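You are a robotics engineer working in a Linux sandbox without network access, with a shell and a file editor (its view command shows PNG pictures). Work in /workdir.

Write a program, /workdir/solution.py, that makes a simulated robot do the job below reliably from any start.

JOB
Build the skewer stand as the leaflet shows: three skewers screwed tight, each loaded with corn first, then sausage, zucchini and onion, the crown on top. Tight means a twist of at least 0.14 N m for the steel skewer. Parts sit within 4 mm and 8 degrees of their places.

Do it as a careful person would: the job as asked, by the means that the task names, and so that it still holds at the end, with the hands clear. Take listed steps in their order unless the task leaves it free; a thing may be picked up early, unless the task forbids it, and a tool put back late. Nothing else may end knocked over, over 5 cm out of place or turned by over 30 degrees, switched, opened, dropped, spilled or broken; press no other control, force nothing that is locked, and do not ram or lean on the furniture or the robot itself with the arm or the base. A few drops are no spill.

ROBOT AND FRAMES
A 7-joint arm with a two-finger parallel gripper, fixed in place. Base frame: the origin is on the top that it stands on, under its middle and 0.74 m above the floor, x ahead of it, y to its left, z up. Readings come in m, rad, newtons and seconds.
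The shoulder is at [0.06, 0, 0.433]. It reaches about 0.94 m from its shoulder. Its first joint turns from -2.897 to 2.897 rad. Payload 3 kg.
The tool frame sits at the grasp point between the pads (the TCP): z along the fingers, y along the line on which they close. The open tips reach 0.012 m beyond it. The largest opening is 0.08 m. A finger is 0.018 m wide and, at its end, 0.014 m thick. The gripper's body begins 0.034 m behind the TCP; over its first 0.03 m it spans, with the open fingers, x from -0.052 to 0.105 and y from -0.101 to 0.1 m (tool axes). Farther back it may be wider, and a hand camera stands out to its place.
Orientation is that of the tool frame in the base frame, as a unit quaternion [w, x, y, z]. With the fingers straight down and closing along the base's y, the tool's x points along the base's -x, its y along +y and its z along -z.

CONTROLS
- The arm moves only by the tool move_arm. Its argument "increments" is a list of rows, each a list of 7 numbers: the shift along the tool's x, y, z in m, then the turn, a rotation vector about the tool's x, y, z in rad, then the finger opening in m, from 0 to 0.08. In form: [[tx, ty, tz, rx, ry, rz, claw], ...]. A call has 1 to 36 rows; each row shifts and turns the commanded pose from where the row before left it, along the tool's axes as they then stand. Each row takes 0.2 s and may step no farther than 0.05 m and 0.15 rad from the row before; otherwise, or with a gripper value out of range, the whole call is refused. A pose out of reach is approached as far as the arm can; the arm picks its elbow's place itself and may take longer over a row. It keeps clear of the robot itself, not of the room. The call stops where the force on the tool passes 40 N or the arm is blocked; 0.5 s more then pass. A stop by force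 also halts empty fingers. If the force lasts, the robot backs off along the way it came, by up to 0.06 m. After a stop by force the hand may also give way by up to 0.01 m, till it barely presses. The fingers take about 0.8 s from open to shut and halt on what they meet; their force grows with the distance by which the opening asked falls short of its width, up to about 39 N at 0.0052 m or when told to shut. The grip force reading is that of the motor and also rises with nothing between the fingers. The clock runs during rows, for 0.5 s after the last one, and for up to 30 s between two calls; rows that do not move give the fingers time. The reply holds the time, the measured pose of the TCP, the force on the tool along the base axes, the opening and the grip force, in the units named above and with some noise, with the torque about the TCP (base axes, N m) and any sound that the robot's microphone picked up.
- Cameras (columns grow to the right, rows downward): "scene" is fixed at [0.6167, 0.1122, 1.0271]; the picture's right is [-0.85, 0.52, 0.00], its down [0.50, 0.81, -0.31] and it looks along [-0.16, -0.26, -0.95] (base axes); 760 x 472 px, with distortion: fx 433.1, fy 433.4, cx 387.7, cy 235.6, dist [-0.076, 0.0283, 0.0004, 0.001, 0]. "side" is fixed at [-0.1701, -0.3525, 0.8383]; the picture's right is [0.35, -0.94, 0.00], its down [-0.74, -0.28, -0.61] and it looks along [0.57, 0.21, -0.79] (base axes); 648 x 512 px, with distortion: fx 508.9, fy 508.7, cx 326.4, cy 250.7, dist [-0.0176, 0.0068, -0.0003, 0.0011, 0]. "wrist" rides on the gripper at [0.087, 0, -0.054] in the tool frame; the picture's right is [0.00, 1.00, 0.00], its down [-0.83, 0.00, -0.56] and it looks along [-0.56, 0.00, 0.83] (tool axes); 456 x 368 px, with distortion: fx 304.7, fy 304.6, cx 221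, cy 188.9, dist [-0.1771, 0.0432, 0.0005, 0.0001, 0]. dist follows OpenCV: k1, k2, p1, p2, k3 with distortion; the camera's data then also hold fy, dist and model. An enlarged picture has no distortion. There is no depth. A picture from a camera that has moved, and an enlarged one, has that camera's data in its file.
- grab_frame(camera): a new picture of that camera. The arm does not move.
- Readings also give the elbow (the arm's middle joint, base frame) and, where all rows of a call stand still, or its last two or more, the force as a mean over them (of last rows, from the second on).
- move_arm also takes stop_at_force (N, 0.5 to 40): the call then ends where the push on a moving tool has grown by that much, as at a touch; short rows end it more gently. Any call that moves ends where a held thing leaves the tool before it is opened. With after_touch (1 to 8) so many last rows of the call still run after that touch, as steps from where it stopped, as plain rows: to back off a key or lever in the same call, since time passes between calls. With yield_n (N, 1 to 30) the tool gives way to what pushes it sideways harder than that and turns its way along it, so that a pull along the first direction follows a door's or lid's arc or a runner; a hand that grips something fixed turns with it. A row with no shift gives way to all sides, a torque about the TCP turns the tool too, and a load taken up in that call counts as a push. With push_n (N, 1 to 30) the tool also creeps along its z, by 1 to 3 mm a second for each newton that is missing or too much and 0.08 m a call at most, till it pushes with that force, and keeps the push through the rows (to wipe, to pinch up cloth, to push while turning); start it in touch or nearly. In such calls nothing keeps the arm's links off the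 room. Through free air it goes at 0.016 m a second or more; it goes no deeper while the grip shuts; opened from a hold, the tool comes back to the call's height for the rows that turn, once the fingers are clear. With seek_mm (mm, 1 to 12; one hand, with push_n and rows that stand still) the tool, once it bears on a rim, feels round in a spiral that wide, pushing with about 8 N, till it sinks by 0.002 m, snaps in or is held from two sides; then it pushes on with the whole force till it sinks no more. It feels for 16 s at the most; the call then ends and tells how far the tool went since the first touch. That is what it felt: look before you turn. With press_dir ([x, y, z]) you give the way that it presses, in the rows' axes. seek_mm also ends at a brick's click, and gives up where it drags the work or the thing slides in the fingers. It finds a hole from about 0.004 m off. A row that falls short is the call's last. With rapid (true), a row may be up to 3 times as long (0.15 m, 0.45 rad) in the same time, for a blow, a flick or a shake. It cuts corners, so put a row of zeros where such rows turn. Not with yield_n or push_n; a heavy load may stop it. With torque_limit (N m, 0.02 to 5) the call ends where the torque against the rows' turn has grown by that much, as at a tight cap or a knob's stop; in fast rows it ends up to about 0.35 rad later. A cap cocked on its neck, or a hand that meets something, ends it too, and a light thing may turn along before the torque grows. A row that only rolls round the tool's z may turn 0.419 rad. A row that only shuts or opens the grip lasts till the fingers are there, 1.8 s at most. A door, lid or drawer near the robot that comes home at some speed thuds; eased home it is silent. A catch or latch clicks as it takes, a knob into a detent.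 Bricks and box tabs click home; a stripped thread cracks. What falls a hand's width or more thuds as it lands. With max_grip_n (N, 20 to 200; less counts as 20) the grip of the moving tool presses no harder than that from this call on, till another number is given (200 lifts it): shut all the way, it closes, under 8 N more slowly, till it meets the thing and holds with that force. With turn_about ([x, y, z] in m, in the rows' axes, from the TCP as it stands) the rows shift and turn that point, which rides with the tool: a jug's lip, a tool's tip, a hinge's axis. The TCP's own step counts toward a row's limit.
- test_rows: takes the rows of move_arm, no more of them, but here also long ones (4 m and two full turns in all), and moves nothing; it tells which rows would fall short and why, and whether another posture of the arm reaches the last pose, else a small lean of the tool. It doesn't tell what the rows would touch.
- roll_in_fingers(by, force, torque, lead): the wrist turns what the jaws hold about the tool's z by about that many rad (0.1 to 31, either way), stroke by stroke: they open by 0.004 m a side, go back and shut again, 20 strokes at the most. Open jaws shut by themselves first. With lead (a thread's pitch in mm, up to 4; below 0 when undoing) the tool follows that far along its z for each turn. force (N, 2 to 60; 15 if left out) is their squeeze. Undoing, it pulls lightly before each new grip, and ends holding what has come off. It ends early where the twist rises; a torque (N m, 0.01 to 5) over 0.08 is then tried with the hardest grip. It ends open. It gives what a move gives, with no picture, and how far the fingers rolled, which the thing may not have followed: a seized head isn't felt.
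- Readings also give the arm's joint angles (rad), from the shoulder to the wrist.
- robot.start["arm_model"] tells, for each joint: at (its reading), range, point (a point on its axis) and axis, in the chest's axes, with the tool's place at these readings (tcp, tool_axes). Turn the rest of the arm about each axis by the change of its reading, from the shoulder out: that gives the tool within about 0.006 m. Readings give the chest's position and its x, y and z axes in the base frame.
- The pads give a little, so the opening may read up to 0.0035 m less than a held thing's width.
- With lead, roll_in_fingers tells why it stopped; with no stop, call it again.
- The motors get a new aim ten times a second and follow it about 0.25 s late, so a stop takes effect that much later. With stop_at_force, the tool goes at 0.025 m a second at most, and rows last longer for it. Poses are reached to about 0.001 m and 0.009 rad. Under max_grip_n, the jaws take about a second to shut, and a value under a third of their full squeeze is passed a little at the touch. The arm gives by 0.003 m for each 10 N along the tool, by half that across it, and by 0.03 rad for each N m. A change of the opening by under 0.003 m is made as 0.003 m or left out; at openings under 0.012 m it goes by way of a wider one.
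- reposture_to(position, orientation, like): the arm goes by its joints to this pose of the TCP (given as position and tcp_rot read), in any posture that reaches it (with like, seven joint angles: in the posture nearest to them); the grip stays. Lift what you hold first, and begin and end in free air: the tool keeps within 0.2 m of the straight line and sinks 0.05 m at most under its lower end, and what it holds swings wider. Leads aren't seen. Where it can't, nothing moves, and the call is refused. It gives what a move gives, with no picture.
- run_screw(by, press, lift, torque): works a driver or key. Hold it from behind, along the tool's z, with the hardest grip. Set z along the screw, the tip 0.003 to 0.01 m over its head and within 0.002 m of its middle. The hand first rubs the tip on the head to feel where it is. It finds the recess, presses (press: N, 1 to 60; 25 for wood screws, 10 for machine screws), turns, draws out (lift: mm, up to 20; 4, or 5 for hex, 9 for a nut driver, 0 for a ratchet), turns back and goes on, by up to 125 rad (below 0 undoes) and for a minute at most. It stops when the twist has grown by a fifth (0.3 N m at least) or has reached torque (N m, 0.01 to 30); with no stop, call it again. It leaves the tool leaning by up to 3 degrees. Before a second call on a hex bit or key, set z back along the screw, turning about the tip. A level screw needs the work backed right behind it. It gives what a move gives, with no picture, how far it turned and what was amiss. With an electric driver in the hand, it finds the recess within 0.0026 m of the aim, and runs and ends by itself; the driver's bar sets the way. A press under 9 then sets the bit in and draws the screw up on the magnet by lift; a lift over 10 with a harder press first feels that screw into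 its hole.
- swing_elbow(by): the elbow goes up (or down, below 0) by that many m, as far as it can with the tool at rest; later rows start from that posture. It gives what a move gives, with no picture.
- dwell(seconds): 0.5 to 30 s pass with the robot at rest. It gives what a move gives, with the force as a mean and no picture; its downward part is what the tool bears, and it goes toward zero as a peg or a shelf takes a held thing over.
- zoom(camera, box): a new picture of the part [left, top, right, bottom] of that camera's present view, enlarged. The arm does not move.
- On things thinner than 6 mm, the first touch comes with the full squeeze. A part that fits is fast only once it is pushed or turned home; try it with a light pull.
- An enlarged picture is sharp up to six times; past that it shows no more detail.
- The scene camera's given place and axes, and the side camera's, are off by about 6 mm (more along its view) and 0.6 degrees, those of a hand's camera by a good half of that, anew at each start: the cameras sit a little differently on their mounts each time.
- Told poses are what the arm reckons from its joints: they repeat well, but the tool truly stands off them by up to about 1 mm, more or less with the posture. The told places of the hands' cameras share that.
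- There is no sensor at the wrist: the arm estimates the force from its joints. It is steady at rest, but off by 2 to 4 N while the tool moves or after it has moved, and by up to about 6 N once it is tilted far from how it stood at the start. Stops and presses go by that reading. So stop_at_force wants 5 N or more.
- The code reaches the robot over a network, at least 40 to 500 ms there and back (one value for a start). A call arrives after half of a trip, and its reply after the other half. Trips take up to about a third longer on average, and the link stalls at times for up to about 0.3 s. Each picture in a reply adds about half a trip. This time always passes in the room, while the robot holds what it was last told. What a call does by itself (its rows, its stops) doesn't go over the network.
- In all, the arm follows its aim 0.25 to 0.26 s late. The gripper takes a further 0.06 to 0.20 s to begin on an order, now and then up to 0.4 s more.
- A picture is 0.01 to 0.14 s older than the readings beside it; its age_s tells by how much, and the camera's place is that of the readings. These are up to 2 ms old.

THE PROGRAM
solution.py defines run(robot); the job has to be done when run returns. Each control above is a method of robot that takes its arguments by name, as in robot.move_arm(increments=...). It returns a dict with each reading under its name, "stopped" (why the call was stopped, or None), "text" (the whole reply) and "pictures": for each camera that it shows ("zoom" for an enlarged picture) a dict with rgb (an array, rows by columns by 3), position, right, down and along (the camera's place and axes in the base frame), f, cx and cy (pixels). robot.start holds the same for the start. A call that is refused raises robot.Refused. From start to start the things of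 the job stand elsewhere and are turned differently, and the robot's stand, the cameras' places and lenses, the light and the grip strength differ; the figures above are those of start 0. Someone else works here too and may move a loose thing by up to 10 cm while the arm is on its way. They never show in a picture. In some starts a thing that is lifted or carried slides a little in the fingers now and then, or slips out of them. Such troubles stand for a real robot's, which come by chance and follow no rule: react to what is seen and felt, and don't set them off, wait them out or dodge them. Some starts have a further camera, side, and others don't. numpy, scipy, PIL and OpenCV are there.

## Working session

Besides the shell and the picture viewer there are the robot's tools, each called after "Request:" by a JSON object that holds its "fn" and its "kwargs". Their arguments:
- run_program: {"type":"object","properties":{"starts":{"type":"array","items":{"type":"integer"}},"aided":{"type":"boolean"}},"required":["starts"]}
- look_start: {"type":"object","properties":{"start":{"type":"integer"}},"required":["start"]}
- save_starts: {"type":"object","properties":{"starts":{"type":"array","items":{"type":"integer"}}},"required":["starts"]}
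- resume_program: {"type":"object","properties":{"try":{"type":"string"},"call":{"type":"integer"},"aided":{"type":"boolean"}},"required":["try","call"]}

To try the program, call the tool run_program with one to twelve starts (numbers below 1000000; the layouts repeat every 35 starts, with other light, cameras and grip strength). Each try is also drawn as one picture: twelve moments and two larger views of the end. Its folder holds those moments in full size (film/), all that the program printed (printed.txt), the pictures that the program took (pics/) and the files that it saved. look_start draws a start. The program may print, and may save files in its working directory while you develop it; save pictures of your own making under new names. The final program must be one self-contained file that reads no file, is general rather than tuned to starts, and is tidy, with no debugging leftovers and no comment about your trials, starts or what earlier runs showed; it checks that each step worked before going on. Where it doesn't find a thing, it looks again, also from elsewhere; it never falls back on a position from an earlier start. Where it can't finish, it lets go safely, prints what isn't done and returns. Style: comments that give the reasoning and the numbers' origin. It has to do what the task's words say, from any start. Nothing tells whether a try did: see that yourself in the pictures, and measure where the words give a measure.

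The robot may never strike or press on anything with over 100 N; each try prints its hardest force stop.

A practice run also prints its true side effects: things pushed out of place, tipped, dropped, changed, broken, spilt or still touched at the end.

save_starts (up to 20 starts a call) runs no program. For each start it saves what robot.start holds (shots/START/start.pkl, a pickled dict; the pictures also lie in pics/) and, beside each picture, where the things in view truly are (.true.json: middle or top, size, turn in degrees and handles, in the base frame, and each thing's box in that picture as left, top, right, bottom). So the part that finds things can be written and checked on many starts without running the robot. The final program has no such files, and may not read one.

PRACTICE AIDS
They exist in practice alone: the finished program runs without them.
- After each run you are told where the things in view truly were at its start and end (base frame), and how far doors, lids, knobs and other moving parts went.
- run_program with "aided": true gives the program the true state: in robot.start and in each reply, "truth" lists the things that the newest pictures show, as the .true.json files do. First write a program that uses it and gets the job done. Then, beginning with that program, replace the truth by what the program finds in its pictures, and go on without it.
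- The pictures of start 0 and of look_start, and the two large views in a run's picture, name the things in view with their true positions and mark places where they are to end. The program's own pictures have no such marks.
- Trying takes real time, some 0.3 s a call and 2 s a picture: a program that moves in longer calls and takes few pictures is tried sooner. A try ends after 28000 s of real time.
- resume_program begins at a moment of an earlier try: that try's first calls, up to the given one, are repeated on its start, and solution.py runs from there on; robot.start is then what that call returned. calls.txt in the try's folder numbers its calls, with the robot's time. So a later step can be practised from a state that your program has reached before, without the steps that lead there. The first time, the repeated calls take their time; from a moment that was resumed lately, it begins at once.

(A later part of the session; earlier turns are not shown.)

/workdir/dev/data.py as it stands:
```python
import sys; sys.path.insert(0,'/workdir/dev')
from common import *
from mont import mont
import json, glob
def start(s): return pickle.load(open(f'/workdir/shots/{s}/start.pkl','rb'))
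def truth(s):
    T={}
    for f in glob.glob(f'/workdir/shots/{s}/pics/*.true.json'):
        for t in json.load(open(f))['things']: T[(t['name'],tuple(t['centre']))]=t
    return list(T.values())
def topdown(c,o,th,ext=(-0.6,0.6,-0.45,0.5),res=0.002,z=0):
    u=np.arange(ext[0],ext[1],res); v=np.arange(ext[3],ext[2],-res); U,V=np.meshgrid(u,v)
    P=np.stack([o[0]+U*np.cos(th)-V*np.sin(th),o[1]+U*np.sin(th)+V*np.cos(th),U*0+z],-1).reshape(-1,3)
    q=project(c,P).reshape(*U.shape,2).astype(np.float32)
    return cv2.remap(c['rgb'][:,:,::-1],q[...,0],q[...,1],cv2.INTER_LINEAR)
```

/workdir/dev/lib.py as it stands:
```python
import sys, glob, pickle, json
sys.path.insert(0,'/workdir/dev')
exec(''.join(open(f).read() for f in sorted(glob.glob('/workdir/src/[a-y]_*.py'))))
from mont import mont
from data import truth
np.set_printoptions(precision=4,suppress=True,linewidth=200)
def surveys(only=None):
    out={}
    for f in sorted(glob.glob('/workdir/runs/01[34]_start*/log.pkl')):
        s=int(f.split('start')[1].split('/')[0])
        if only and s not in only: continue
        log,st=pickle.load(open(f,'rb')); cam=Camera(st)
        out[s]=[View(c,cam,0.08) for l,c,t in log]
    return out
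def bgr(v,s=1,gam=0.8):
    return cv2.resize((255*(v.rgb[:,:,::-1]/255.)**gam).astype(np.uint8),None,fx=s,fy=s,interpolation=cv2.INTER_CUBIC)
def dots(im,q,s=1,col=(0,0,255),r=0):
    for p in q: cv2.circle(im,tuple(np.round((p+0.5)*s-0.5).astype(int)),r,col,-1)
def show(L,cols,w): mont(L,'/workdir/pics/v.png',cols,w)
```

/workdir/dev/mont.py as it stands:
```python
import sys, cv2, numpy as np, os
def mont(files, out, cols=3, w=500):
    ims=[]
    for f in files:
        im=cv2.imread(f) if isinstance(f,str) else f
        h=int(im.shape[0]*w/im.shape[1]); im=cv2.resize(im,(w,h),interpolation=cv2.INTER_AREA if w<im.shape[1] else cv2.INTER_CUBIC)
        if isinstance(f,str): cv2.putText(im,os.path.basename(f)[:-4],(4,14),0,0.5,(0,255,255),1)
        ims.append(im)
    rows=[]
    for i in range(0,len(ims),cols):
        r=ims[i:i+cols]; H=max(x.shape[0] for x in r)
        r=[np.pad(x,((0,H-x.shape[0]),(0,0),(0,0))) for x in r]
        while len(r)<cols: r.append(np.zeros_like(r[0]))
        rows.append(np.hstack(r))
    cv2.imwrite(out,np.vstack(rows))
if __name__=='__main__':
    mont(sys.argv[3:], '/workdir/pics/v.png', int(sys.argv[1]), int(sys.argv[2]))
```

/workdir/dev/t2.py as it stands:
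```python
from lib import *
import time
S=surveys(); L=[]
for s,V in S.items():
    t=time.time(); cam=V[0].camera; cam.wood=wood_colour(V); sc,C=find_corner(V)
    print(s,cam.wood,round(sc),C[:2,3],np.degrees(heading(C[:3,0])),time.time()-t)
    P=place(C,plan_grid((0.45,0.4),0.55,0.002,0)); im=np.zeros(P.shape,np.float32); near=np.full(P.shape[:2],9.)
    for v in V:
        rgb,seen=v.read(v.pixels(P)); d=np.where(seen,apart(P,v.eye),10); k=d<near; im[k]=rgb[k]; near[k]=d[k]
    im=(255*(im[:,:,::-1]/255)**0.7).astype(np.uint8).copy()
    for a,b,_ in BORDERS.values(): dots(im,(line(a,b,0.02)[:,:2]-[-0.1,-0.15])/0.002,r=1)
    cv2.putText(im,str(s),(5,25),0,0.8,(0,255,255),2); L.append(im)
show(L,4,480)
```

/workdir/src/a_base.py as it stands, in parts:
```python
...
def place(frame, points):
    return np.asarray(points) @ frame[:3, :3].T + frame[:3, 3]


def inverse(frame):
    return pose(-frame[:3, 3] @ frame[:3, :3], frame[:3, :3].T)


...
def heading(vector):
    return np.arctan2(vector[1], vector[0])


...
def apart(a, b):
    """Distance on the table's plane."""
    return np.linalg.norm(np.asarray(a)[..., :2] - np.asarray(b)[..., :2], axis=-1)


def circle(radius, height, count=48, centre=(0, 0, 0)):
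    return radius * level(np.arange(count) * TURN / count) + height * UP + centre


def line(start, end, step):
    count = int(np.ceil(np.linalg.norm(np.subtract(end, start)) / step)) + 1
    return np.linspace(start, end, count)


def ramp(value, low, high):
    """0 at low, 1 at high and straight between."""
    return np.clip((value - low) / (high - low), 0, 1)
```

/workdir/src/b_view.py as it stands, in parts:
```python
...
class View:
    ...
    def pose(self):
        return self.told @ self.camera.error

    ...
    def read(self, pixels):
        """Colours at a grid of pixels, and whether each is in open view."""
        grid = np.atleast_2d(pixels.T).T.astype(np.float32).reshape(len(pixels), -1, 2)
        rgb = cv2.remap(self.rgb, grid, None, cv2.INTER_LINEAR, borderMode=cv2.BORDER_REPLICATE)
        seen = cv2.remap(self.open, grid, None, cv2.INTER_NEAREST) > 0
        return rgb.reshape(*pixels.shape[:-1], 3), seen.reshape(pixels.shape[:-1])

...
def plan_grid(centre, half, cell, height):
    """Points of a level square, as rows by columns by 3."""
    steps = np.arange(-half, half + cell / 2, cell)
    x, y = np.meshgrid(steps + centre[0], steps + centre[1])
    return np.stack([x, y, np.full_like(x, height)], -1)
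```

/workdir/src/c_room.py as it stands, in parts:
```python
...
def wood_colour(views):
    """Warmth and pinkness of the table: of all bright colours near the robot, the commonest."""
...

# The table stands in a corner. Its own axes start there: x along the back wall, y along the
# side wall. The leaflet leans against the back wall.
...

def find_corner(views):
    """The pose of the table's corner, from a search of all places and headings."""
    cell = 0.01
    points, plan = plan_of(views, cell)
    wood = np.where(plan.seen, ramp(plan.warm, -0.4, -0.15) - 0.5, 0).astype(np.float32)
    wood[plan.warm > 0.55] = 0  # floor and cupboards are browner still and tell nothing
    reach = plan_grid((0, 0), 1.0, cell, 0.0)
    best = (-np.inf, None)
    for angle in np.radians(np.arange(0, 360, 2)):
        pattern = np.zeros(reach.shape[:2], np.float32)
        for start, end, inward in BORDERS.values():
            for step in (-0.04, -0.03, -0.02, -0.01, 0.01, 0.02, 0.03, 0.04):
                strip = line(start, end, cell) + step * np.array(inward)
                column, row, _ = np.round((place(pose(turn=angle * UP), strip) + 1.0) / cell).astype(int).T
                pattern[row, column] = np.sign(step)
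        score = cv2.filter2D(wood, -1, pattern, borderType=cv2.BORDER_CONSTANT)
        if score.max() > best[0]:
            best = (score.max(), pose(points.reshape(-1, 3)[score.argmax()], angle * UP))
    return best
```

View /workdir/pics/v.png

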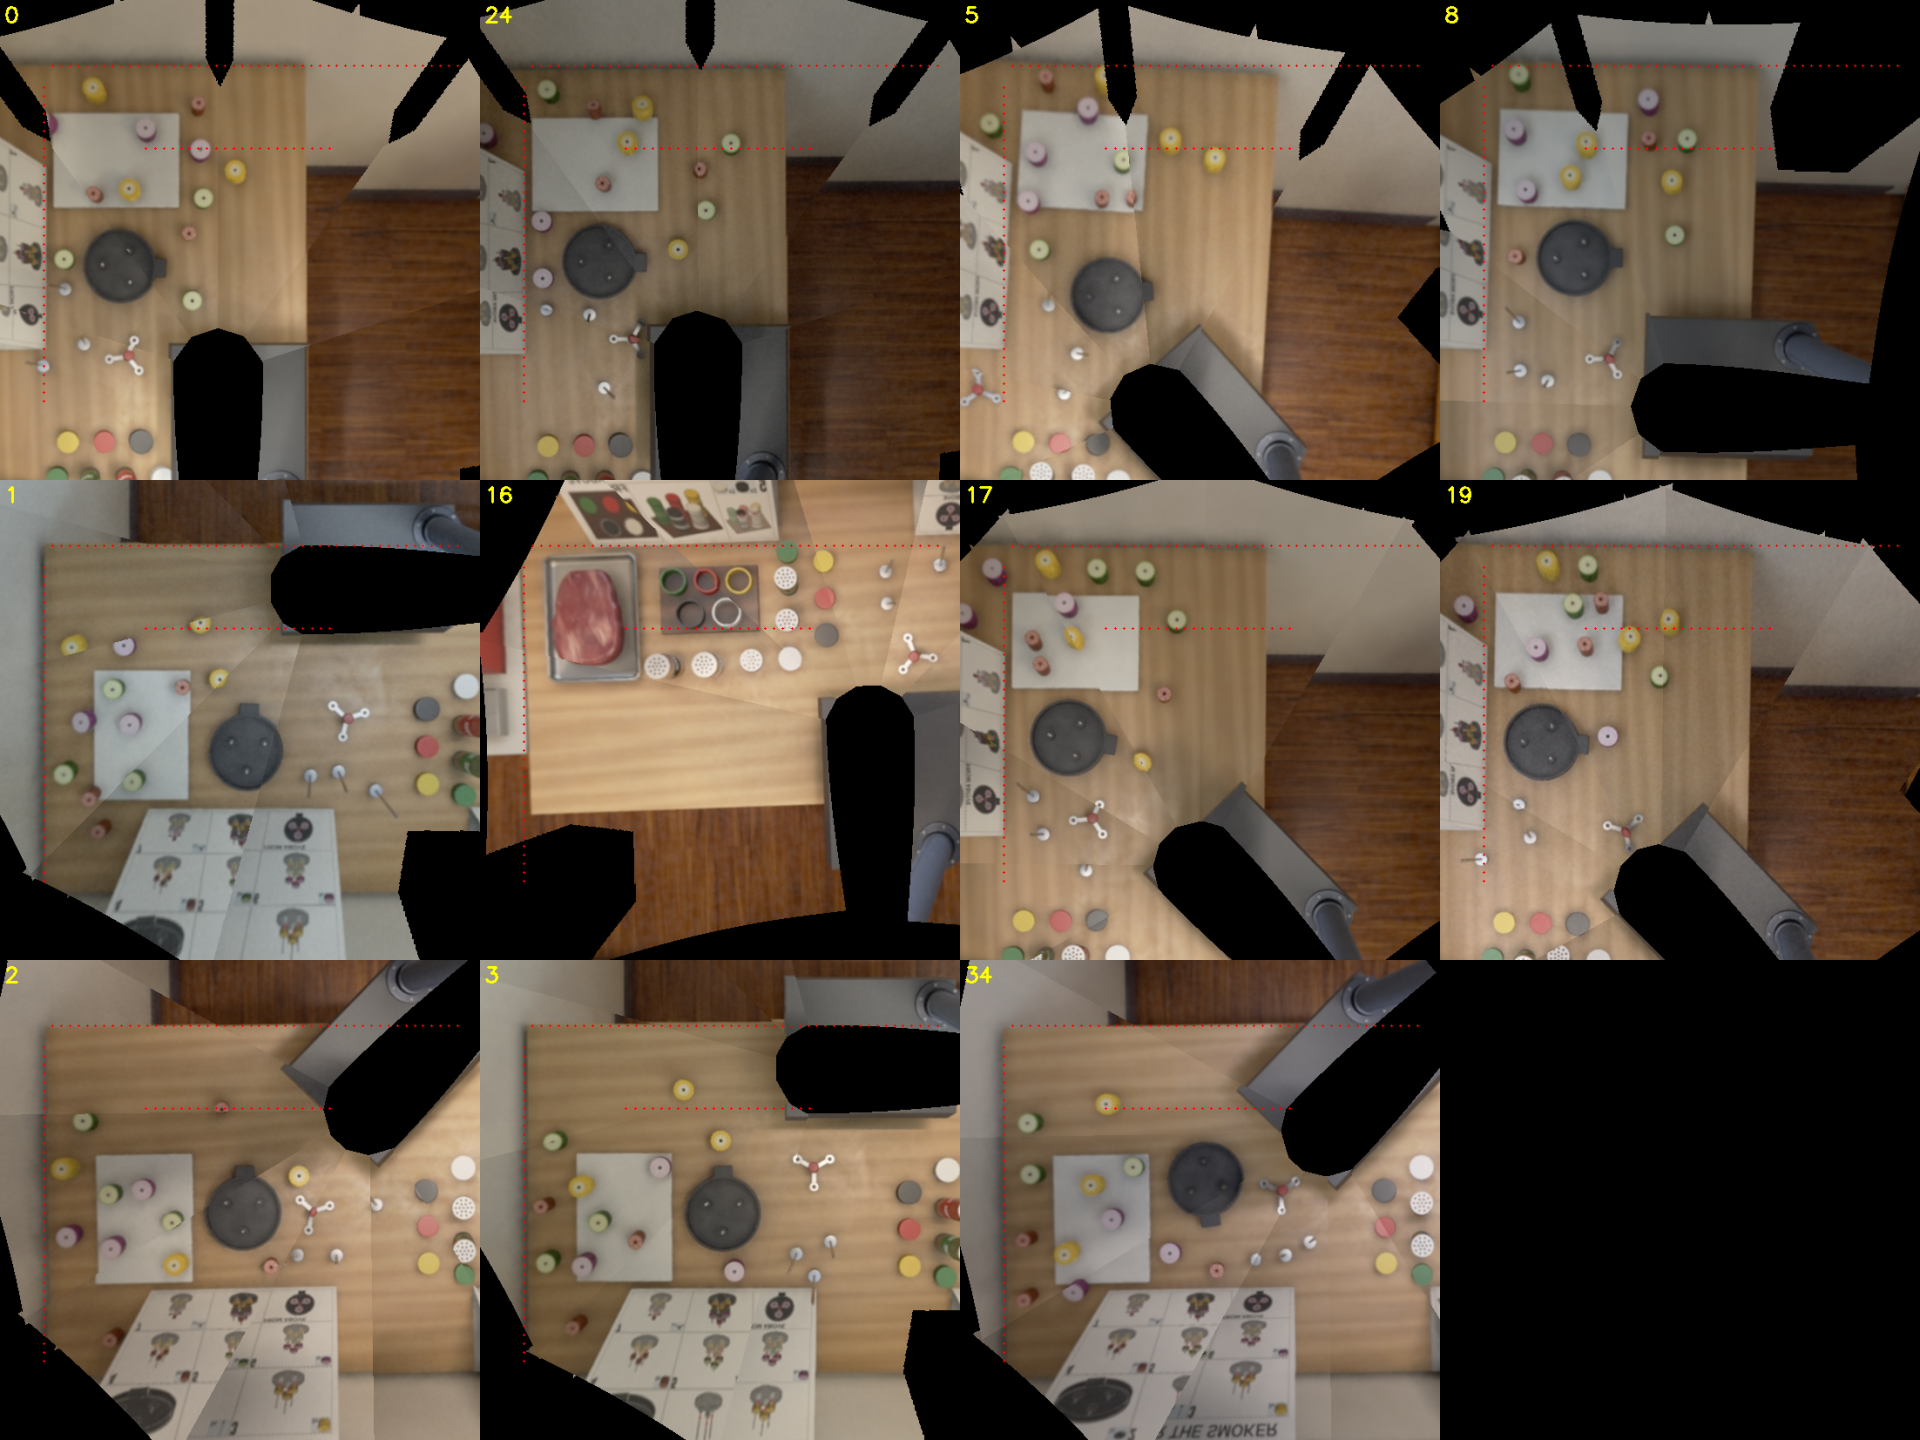

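```bash
cd /workdir; python3 - <<'E'
s=open('src/c_room.py').read()
a=s.index("# The table stands in a corner"); b=s.index("def find_corner")
s=s[:a]+'''# The table stands in a corner. Its own axes start there: x along the side wall, y along the
# back wall. The leaflet leans towards the back wall.
TABLE_DEPTH = 0.79
LEAFLET_FROM, LEAFLET_TO, LEAFLET_FOOT = 0.235, 0.655, 0.19
BORDERS = {  # where wood meets something pale: start, end, direction to the wood
    "side wall": ((0.05, 0, 0), (TABLE_DEPTH - 0.02, 0, 0), (0, 1, 0)),
    "back wall": ((0, 0.02, 0), (0, 0.95, 0), (1, 0, 0)),
    "leaflet": ((LEAFLET_FOOT, LEAFLET_FROM, 0), (LEAFLET_FOOT, LEAFLET_TO, 0), (1, 0, 0)),
}


'''+s[b:]
open('src/c_room.py','w').write(s)
E
cd dev; sed -i 's/plan_grid((0.45,0.4),0.55/plan_grid((0.4,0.45),0.55/; s/\[-0.1,-0.15\]/[-0.15,-0.1]/' t2.py; python3 t2.py
```

```text
0 [ 0.6664 -0.1425] 372 [ 0.79 -0.57] 92.0 0.8642556667327881
24 [ 0.5838 -0.1242] 360 [ 0.71 -0.61] 88.0 0.7915501594543457
5 [ 0.6075 -0.1167] 331 [1.   0.15] 134.0 0.799597978591919
8 [ 0.529  -0.1045] 359 [0.68 0.8 ] -178.00000000000003 0.8040587902069092
1 [ 0.4398 -0.1193] 455 [ 0.67 -0.71] 88.0 0.8346631526947021
16 [ 0.6531 -0.0982] 323 [0.68 0.8 ] -178.00000000000003 0.9012577533721924
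17 [ 0.6405 -0.1153] 363 [1.03 0.08] 136.0 0.8951981067657471
19 [ 0.5806 -0.0744] 347 [1.04 0.15] 136.0 0.9299907684326172
2 [ 0.6618 -0.1117] 365 [1.01 0.12] 136.0 0.9039580821990967
3 [ 0.6782 -0.1383] 451 [ 0.75 -0.68] 92.0 0.9030036926269531
34 [ 0.539  -0.0403] 389 [0.98 0.15] 136.0 0.9064552783966064
```

View /workdir/pics/v.png

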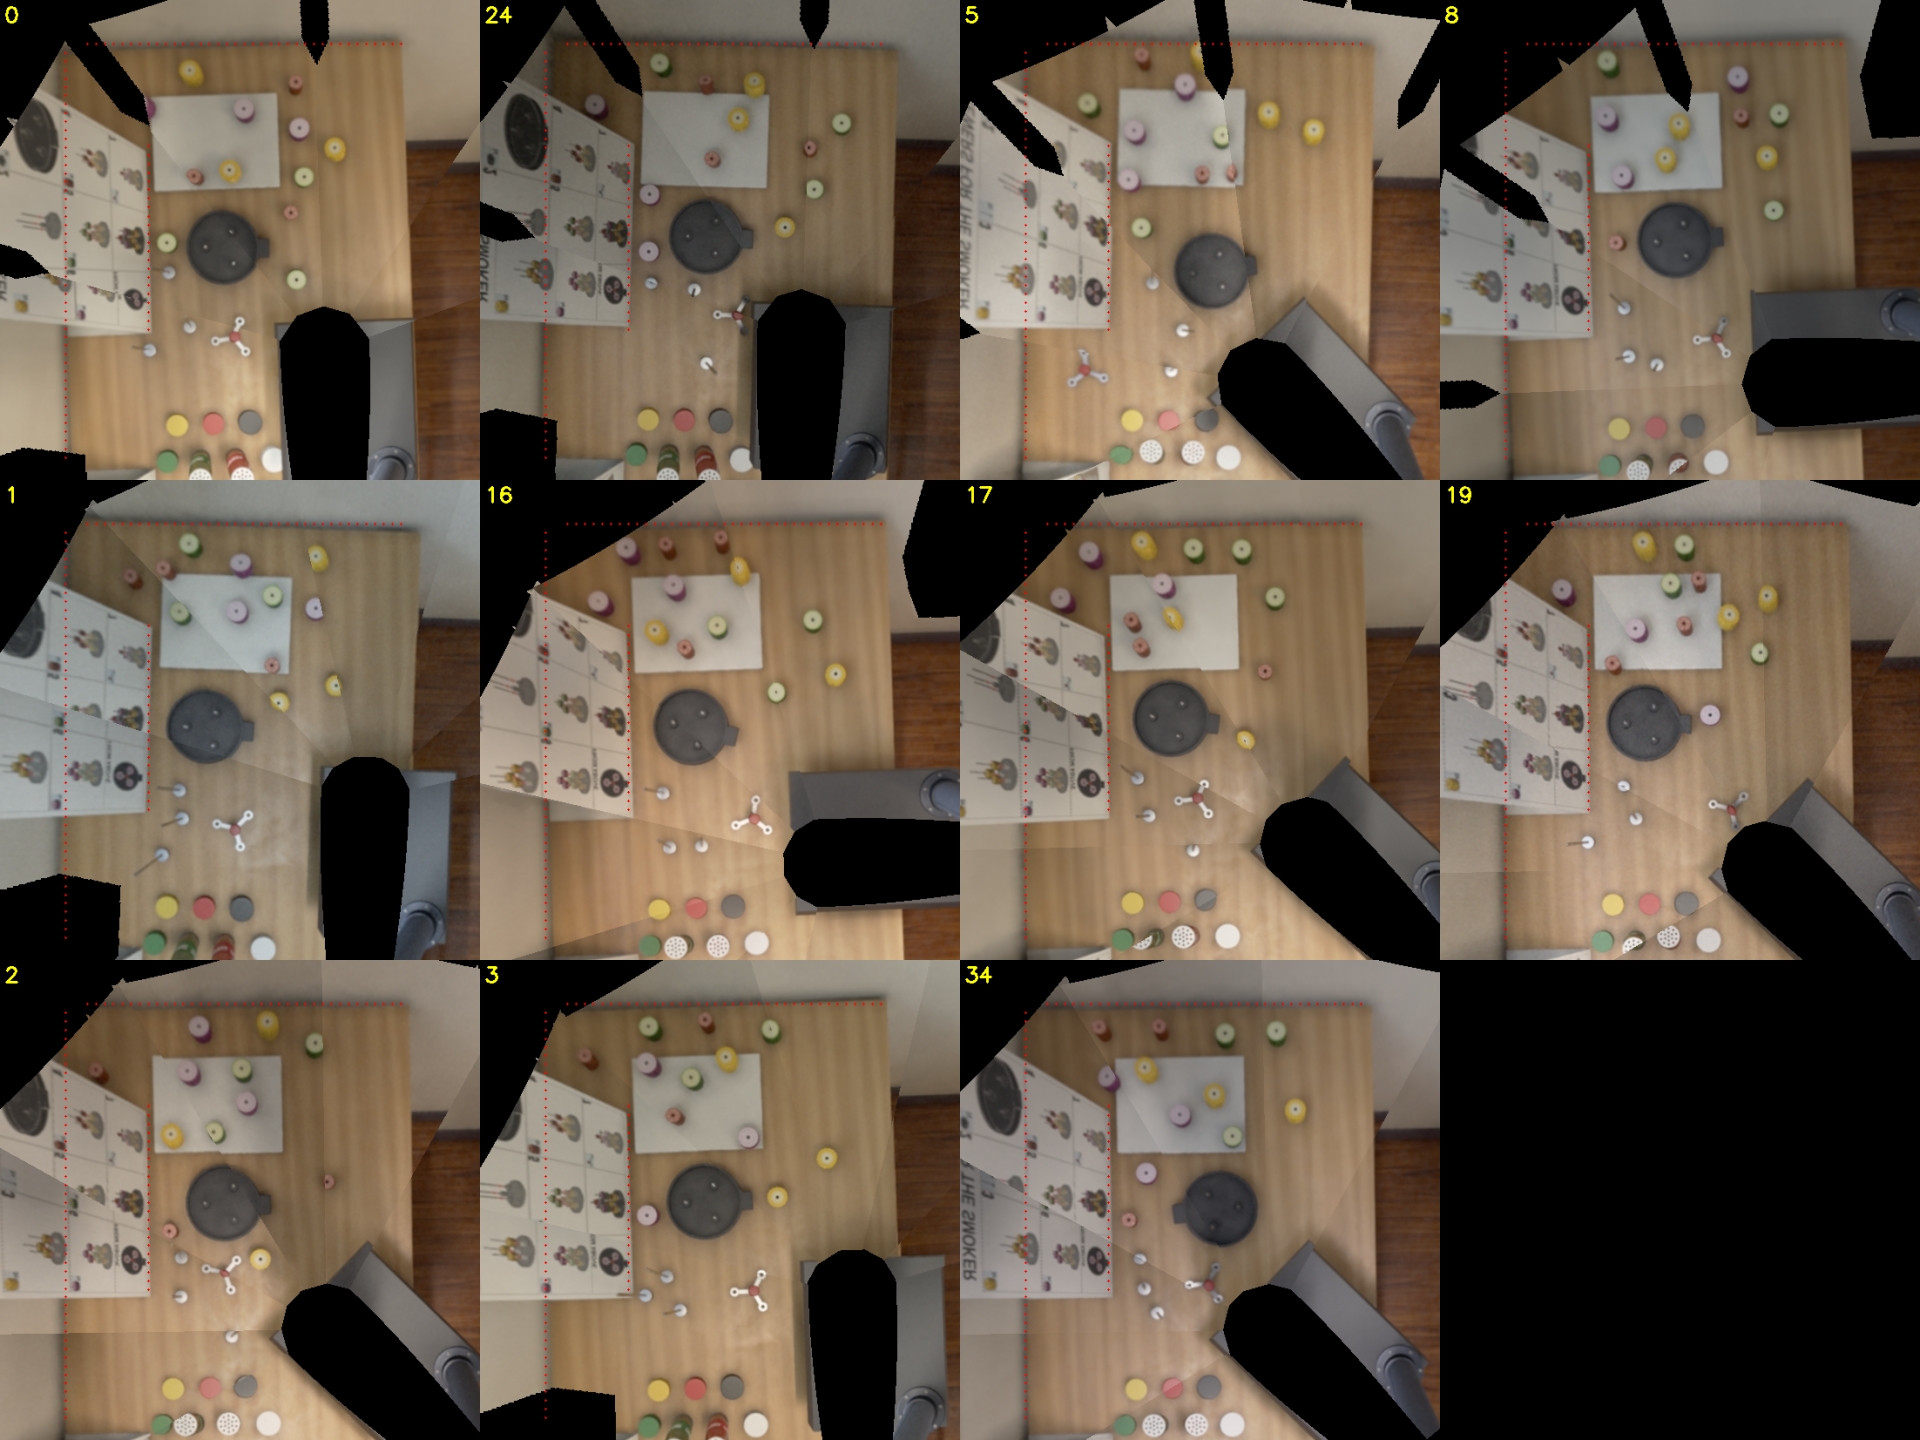

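```bash
cd /workdir; cat > src/d_fit.py <<'E'


# ---------------------------------------------------------------------------- fitting outlines

# A shape is a function of the eye's place (in the shape's axes) that lists the edges in sight.
# Walking along an edge, its inside is on the left. The contrast says how brightness, warmth
# and pinkness change from the inside out; ANY takes whatever change there is.
ANY, BRIGHTER, DARKER, WARMER, COOLER = (0, 0, 0), (1, 0, 0), (-1, 0, 0), (0, 1, 0), (0, -1, 0)
TONE_AXES = np.array([[1 / 3, 1 / 3, 1 / 3], [1, 0, -1], [1, -2, 1]])
CLEAR_EDGE = 0.12  # change over two pixels; grain alone stays under half of it
Fit = namedtuple("Fit", "pose support count")


def edge(points, along, contrast):
    return np.hstack([points, np.broadcast_to(along, np.shape(points)),
                      np.broadcast_to(contrast, np.shape(points))])


def straight_edge(start, end, contrast, step=0.002):
    return edge(line(start, end, step), np.subtract(end, start), contrast)


def round_edge(radius, height, contrast, centre=(0, 0, 0), count=48, keep=None):
    """A level circle; keep picks its points by their outward directions and places."""
    outward, points = circle(1, 0, count), circle(radius, height, count, centre)
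    edges = edge(points, np.cross(UP, outward), contrast)
    return edges if keep is None else edges[keep(outward, points)]


def facing(eye, low, high):
    """Picks the points of a circle by the cosine between their outward direction and the eye."""
    def keep(outward, points):
        sight = (eye - points) / np.linalg.norm(eye - points, axis=1, keepdims=True)
        cosine = (outward * sight).sum(1)
        return (cosine >= low) & (cosine <= high)
    return keep


class Probe:
    """Strength of the picture's edges across each point of a shape, as a view shows it."""

    def __init__(self, view, shape, frame, reach):
        edges = shape(place(inverse(frame), view.eye))
        body, along, contrast = edges[:, :3], edges[:, 3:6], edges[:, 6:]
        pixels = view.pixels(place(frame, body))
        tangent = view.pixels(place(frame, body + 1e-4 * along)) - pixels
        tangent /= np.linalg.norm(tangent, axis=1, keepdims=True) + 1e-12
        normal = tangent[:, ::-1] * [-1, 1]
        depth = np.linalg.norm(place(frame, body) - view.eye, axis=1)
        self.scale = np.median(depth) / view.focal[0]  # m for each pixel
        self.half = int(np.clip(reach / self.scale, 3, 45))
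        across = np.arange(-self.half - 1, self.half + 2)[None, :, None] * normal[:, None]
        strips = [view.read(pixels[:, None] + across + side * tangent[:, None]) for side in (-1.5, 0, 1.5)]
        rgb, seen = np.mean([strip[0] for strip in strips], 0), strips[1][1]
        slope = (rgb[:, 2:] - rgb[:, :-2]) / (rgb.mean(1, keepdims=True) + 8) @ TONE_AXES.T
        strength = np.where(contrast.any(1)[:, None], (slope * contrast[:, None]).sum(2),
                            np.linalg.norm(slope * [1, 0.7, 0.5], axis=2))
        strength *= seen[:, 2:] & seen[:, :-2]
        use = seen[:, self.half - 1:self.half + 4].all(1)
        self.strength = strength[use]
        # How far each point moves across its edge, in pixels, as the shape's pose (six
        # numbers) and the camera's seat (six more) change.
        nudges = [pose(step[:3], step[3:]) for step in np.eye(6) * 1e-5]
        moved = [view.pixels(place(frame @ nudge, body)) for nudge in nudges]
        moved += [view.pixels(place(frame, body), view.camera.error @ nudge) for nudge in nudges]
        self.gain = ((np.array(moved) - pixels) * normal).sum(2).T[use] / 1e-5

    def score(self, changes, blur):
        """For each trial change, how much edge there is within blur (m) of the moved points."""
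        width = max(blur / self.scale, 0.5)
        near = cv2.dilate(self.strength.clip(0, 2.5 * CLEAR_EDGE), np.ones((1, 1 + 2 * int(width / 2))))
        near = cv2.GaussianBlur(near, (2 * int(width) + 3, 1), width / 2 + 0.3)
        near[:, [0, -1]] = 0
        index = np.round(changes @ self.gain.T).astype(int).clip(-self.half, self.half) + self.half
        return near[np.arange(len(near)), index].sum(1)

    def peaks(self):
        """Where the best edge lies for each point (m, outward), and whether it is a clear one."""
        strength, rows = self.strength, np.arange(len(self.strength))
        offset = np.arange(-self.half, self.half + 1)
        index = (strength * np.exp(-0.5 * (offset / self.half) ** 2))[:, 1:-1].argmax(1) + 1
        before, peak, after = (strength[rows, index + k] for k in (-1, 0, 1))
        fine = 0.5 * (after - before) / np.maximum(2 * peak - before - after, 1e-6)
        clear = (peak > CLEAR_EDGE / 2) & (peak >= before) & (peak >= after)
        return (offset[index] + fine.clip(-0.5, 0.5)) * self.scale, clear * ramp(peak, 0, CLEAR_EDGE)


def fit(shape, guess, views, doubt, reach, seat_doubt=np.zeros(6), slack=0.0004):
    """Move a shape from its guessed pose till its edges lie on those in the views.

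    doubt holds the spreads of the guess (shifts, then turns, in the shape's axes; 0 holds
    one fast) and reach how far its edges may be off. With seat_doubt the camera's seat is
    corrected too. slack is how far a real edge may lie from the ideal one.
    """
    camera, seat = views[0].camera, views[0].camera.error
    spread, change = np.r_[doubt, seat_doubt], np.zeros(12)

    def probes(within):
        camera.error = seat @ pose(change[6:9], change[9:])
        frame = guess @ pose(change[:3], change[3:6])
        found = (Probe(view, shape, frame, within) for view in views)
        return frame, [probe for probe in found if len(probe.gain) >= 8]

    # Textures hold many false edges, so random trials of the whole outline come first,
    # ever closer round the best so far.
    random = np.random.default_rng(0)
    for share in (1, 0.5, 0.25):
        seen = probes(reach * share)[1]
        trials = random.normal(size=(1500, 12)) * spread * share
        trials[0] = 0
        score = sum((probe.score(trials, reach * share / 5) for probe in seen), np.zeros(len(trials)))
        change += trials[score.argmax()]
    # Then least squares. Errors along an outline are not independent: a view counts as a
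    # dozen points, however many were read.
    for share in (4, 3, 2, 1.5, 1, 1):
        normal, right = np.eye(12), -change / np.maximum(spread, 1e-12)
        for probe in probes(max(2 * slack * share, 0.0))[1]:
            offset, clear = probe.peaks()
            limit = max(slack, probe.scale / 2)
            weight = clear / (1 + (offset / (limit * share)) ** 2) ** 2 * 12 / len(offset) / limit ** 2
            gain = probe.gain * probe.scale * spread
            normal, right = normal + gain.T * weight @ gain, right + gain.T * weight @ offset
        change += np.linalg.solve(normal, right) * spread
    frame, seen = probes(2 * slack)
    hits = [(clear > 0.5) & (abs(offset) < max(2 * slack, 1.2 * probe.scale))
            for probe in seen for offset, clear in [probe.peaks()]]
    hits = np.concatenate(hits + [np.zeros(0)])
    return Fit(frame, hits.mean() if len(hits) else 0.0, len(hits))
E
cat > dev/t3.py <<'E'
from lib import *
import time
def border(names):
    def shape(eye):
        E=[]
        for n in names:
            a,b,inw=BORDERS[n]
            if np.cross(np.subtract(b,a),inw)[2]<0: a,b=b,a
            E.append(straight_edge(a,b,COOLER,0.006))
        return np.vstack(E)
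    return shape
S=surveys(); L=[]; acc=[]
for s,V in S.items():
    t=time.time(); cam=V[0].camera; cam.wood=wood_colour(V); sc,C=find_corner(V)
    f=fit(border(['side wall','leaflet']),C,V,(0.01,0.01,0,0,0,0.025),0.03,slack=0.002); C=f.pose
    g=fit(border(['back wall']),C,V,(0.015,0,0,0,0,0),0.03,slack=0.002)
    print(s,C[:2,3],round(np.degrees(heading(C[:3,0])),2),round(f.support,2),f.count,(inverse(C)@g.pose)[0,3].round(4),round(g.support,2),g.count,time.time()-t)
    P=place(C,plan_grid((0.4,0.45),0.55,0.001,0)); im=np.zeros(P.shape,np.float32); near=np.full(P.shape[:2],9.)
    for v in V:
        rgb,seen=v.read(v.pixels(P)); d=np.where(seen,apart(P,v.eye),10); k=d<near; im[k]=rgb[k]; near[k]=d[k]
    im[near==9]=np.nan; acc.append(im/np.nanmean(im[400:500,600:700],(0,1))*[150,110,70])
    T=[place(inverse(C),t['centre']) for t in truth(s) if 'sk' not in t['name']]; print('   min wall',np.min(T,0)[:2], 'base', place(inverse(C),(0.06,0,0)))
im=np.nan_to_num(np.nanmedian(acc,0)).clip(0,255).astype(np.uint8)[:,:,::-1].copy()
for a,b,_ in BORDERS.values(): dots(im,(line(a,b,0.02)[:,:2]-[-0.15,-0.1])/0.001,r=1)
for k in range(0,11):
    cv2.putText(im,str(k/10),(150+100*k,12),0,0.4,(0,255,255)); cv2.line(im,(150+100*k,0),(150+100*k,30),(0,255,255)); cv2.putText(im,str(k/10),(0,98+100*k),0,0.4,(0,255,255)); cv2.line(im,(0,100+100*k),(30,100+100*k),(0,255,255))
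cv2.imwrite('/workdir/pics/v.png',im)
E
cd dev; python3 t3.py 2>&1 | grep -v -i warn
```

```text
  im=np.nan_to_num(np.nanmedian(acc,0)).clip(0,255).astype(np.uint8)[:,:,::-1].copy()
0 [ 0.7728 -0.5854] 90.07 0.94 339 -0.004 0.29 238 0.8919672966003418
   min wall [0.1986 0.0655] base [0.5863 0.7122 0.    ]
24 [ 0.7194 -0.5897] 89.72 0.88 371 -0.003 0.27 225 0.893484354019165
   min wall [0.107  0.0517] base [0.5865 0.6623 0.    ]
5 [1.0038 0.1576] 134.53 0.43 384 0.0018 0.14 318 1.001594066619873
   min wall [0.153  0.0397] base [0.5495 0.7834 0.    ]
8 [0.6929 0.7839] 179.91 0.86 283 -0.0046 0.37 189 0.9849975109100342
   min wall [0.2546 0.0515] base [0.6317 0.7849 0.    ]
1 [ 0.6788 -0.6944] 89.85 0.84 425 -0.0038 0.32 155 1.0617032051086426
   min wall [0.152  0.0566] base [0.6928 0.6206 0.    ]
16 [0.6933 0.7788] 179.73 0.87 357 -0.0051 0.31 265 1.095733404159546
   min wall [0.1465 0.0498] base [0.6297 0.7818 0.    ]
17 [1.0297 0.0624] 135.08 0.75 409 -0.0029 0.27 223 1.0643036365509033
   min wall [0.1009 0.0449] base [0.6426 0.7289 0.    ]
19 [1.0384 0.1394] 135.34 0.9 381 -0.0053 0.37 288 1.070500373840332
   min wall [0.1431 0.0616] base [0.598  0.7869 0.    ]
2 [1.0051 0.1048] 135.28 0.74 430 -0.009 0.14 302 1.0688385963439941
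   min wall [0.0908 0.0591] base [0.5978 0.7394 0.    ]
3 [ 0.7315 -0.6937] 89.87 0.87 359 -0.004 0.34 155 1.1404407024383545
   min wall [0.1194 0.0514] base [0.6922 0.6731 0.    ]
34 [0.9701 0.1392] 135.34 0.86 456 -0.007 0.35 391 1.1116759777069092
   min wall [0.1827 0.0627] base [0.5495 0.7387 0.    ]
```

View /workdir/pics/v.png

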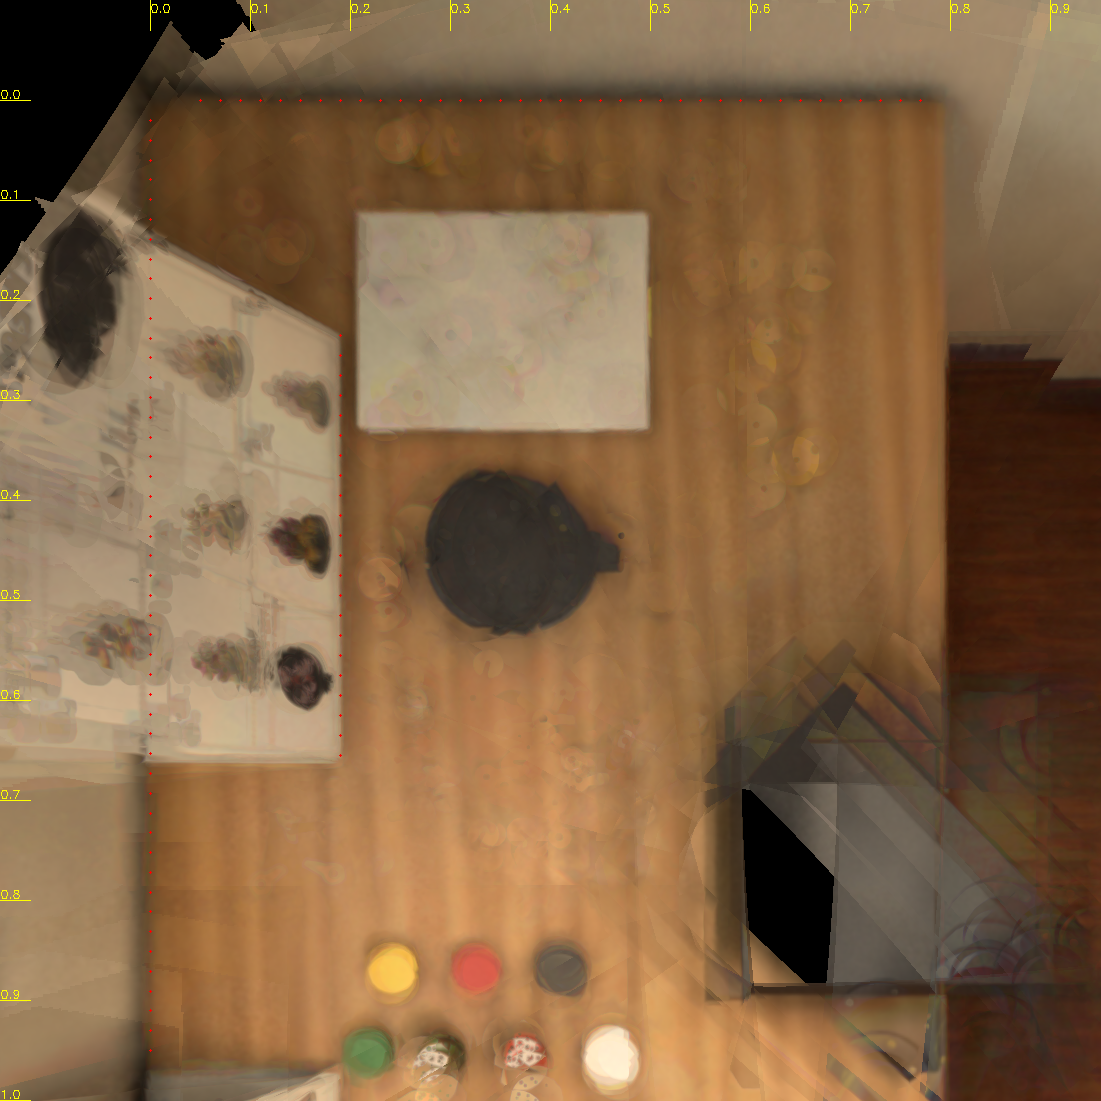

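```bash
cd /workdir/dev; cat > t4.py <<'E'
from lib import *
def border(names):
    def shape(eye):
        E=[]
        for n in names:
            a,b,inw=BORDERS[n]
            if np.cross(np.subtract(b,a),inw)[2]<0: a,b=b,a
            E.append(straight_edge(a,b,COOLER,0.006))
        return np.vstack(E)
    return shape
S=surveys([2,3,17,19,34,0,24,16]); CC={}
for s,V in S.items():
    cam=V[0].camera; cam.wood=wood_colour(V); sc,C=find_corner(V)
    CC[s]=fit(border(['side wall','leaflet']),C,V,(0.01,0.01,0,0,0,0.025),0.03,slack=0.002).pose
def tex(P):
    out=[]
    for s,V in S.items():
        for v in V:
            rgb,seen=v.read(v.pixels(place(CC[s],P)))
            if seen.mean()>0.2: g=np.log(rgb+4); g[~seen]=np.nan; out.append(g-np.nanmedian(g,(0,1)))
    return np.array(out)
def plane(lean,u,w):
    U,W=np.meshgrid(u,w); return np.stack([0.19-W*np.sin(lean),U,W*np.cos(lean)],-1)
for d in range(18,44,2):
    T=tex(plane(np.radians(d),np.arange(0.25,0.65,0.003),np.arange(0.27,0.01,-0.003)))
    print(d,np.nanmean(np.nanstd(T.mean(-1),0)).round(4),end='; ')
L=[]
for P in (plane(np.radians(30),np.arange(0.15,0.75,0.001),np.arange(0.40,-0.02,-0.001)),):
    L.append((np.nan_to_num(np.exp(np.nanmedian(tex(P),0)))*170).clip(0,255).astype(np.uint8)[:,:,::-1].copy())
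U,W=np.meshgrid(np.arange(0.8,1.4,0.001),np.arange(-0.2,0.22,0.001))
L.append((np.nan_to_num(np.exp(np.nanmedian(tex(np.stack([U,W,0*U-0.74],-1)),0)))*120).clip(0,255).astype(np.uint8)[:,:,::-1].copy()); cv2.line(L[-1],(0,200),(600,200),(0,0,255))
U,W=np.meshgrid(np.arange(0.4,1.3,0.0015),np.arange(0.6,-0.03,-0.0015))
L.append((np.nan_to_num(np.exp(np.nanmedian(tex(np.stack([0*U-0.02,U,W],-1)),0)))*120).clip(0,255).astype(np.uint8)[:,:,::-1].copy())
show(L,3,600)
E
python3 -W ignore t4.py
```

```text
18 0.1681; 20 0.1575; 22 0.1466; 24 0.1376; 26 0.1313; 28 0.128; 30 0.1276; 32 0.1306; 34 0.1356; 36 0.1426; 38 0.1502; 40 0.1576; 42 0.1649; 
```

View /workdir/pics/v.png

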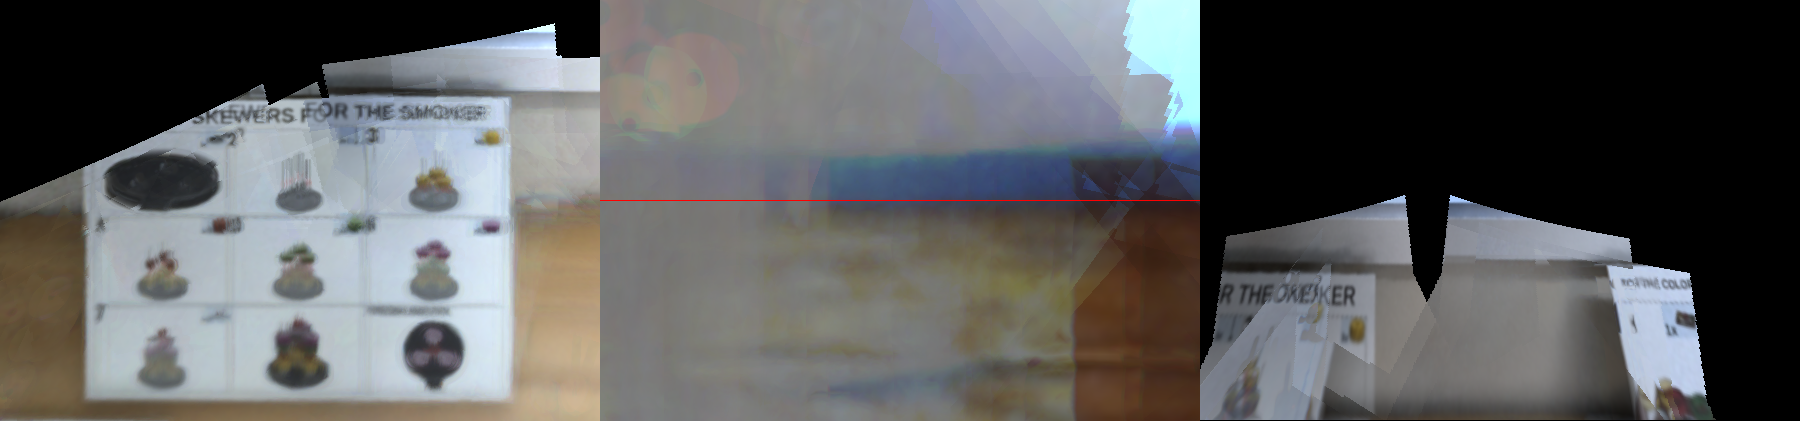

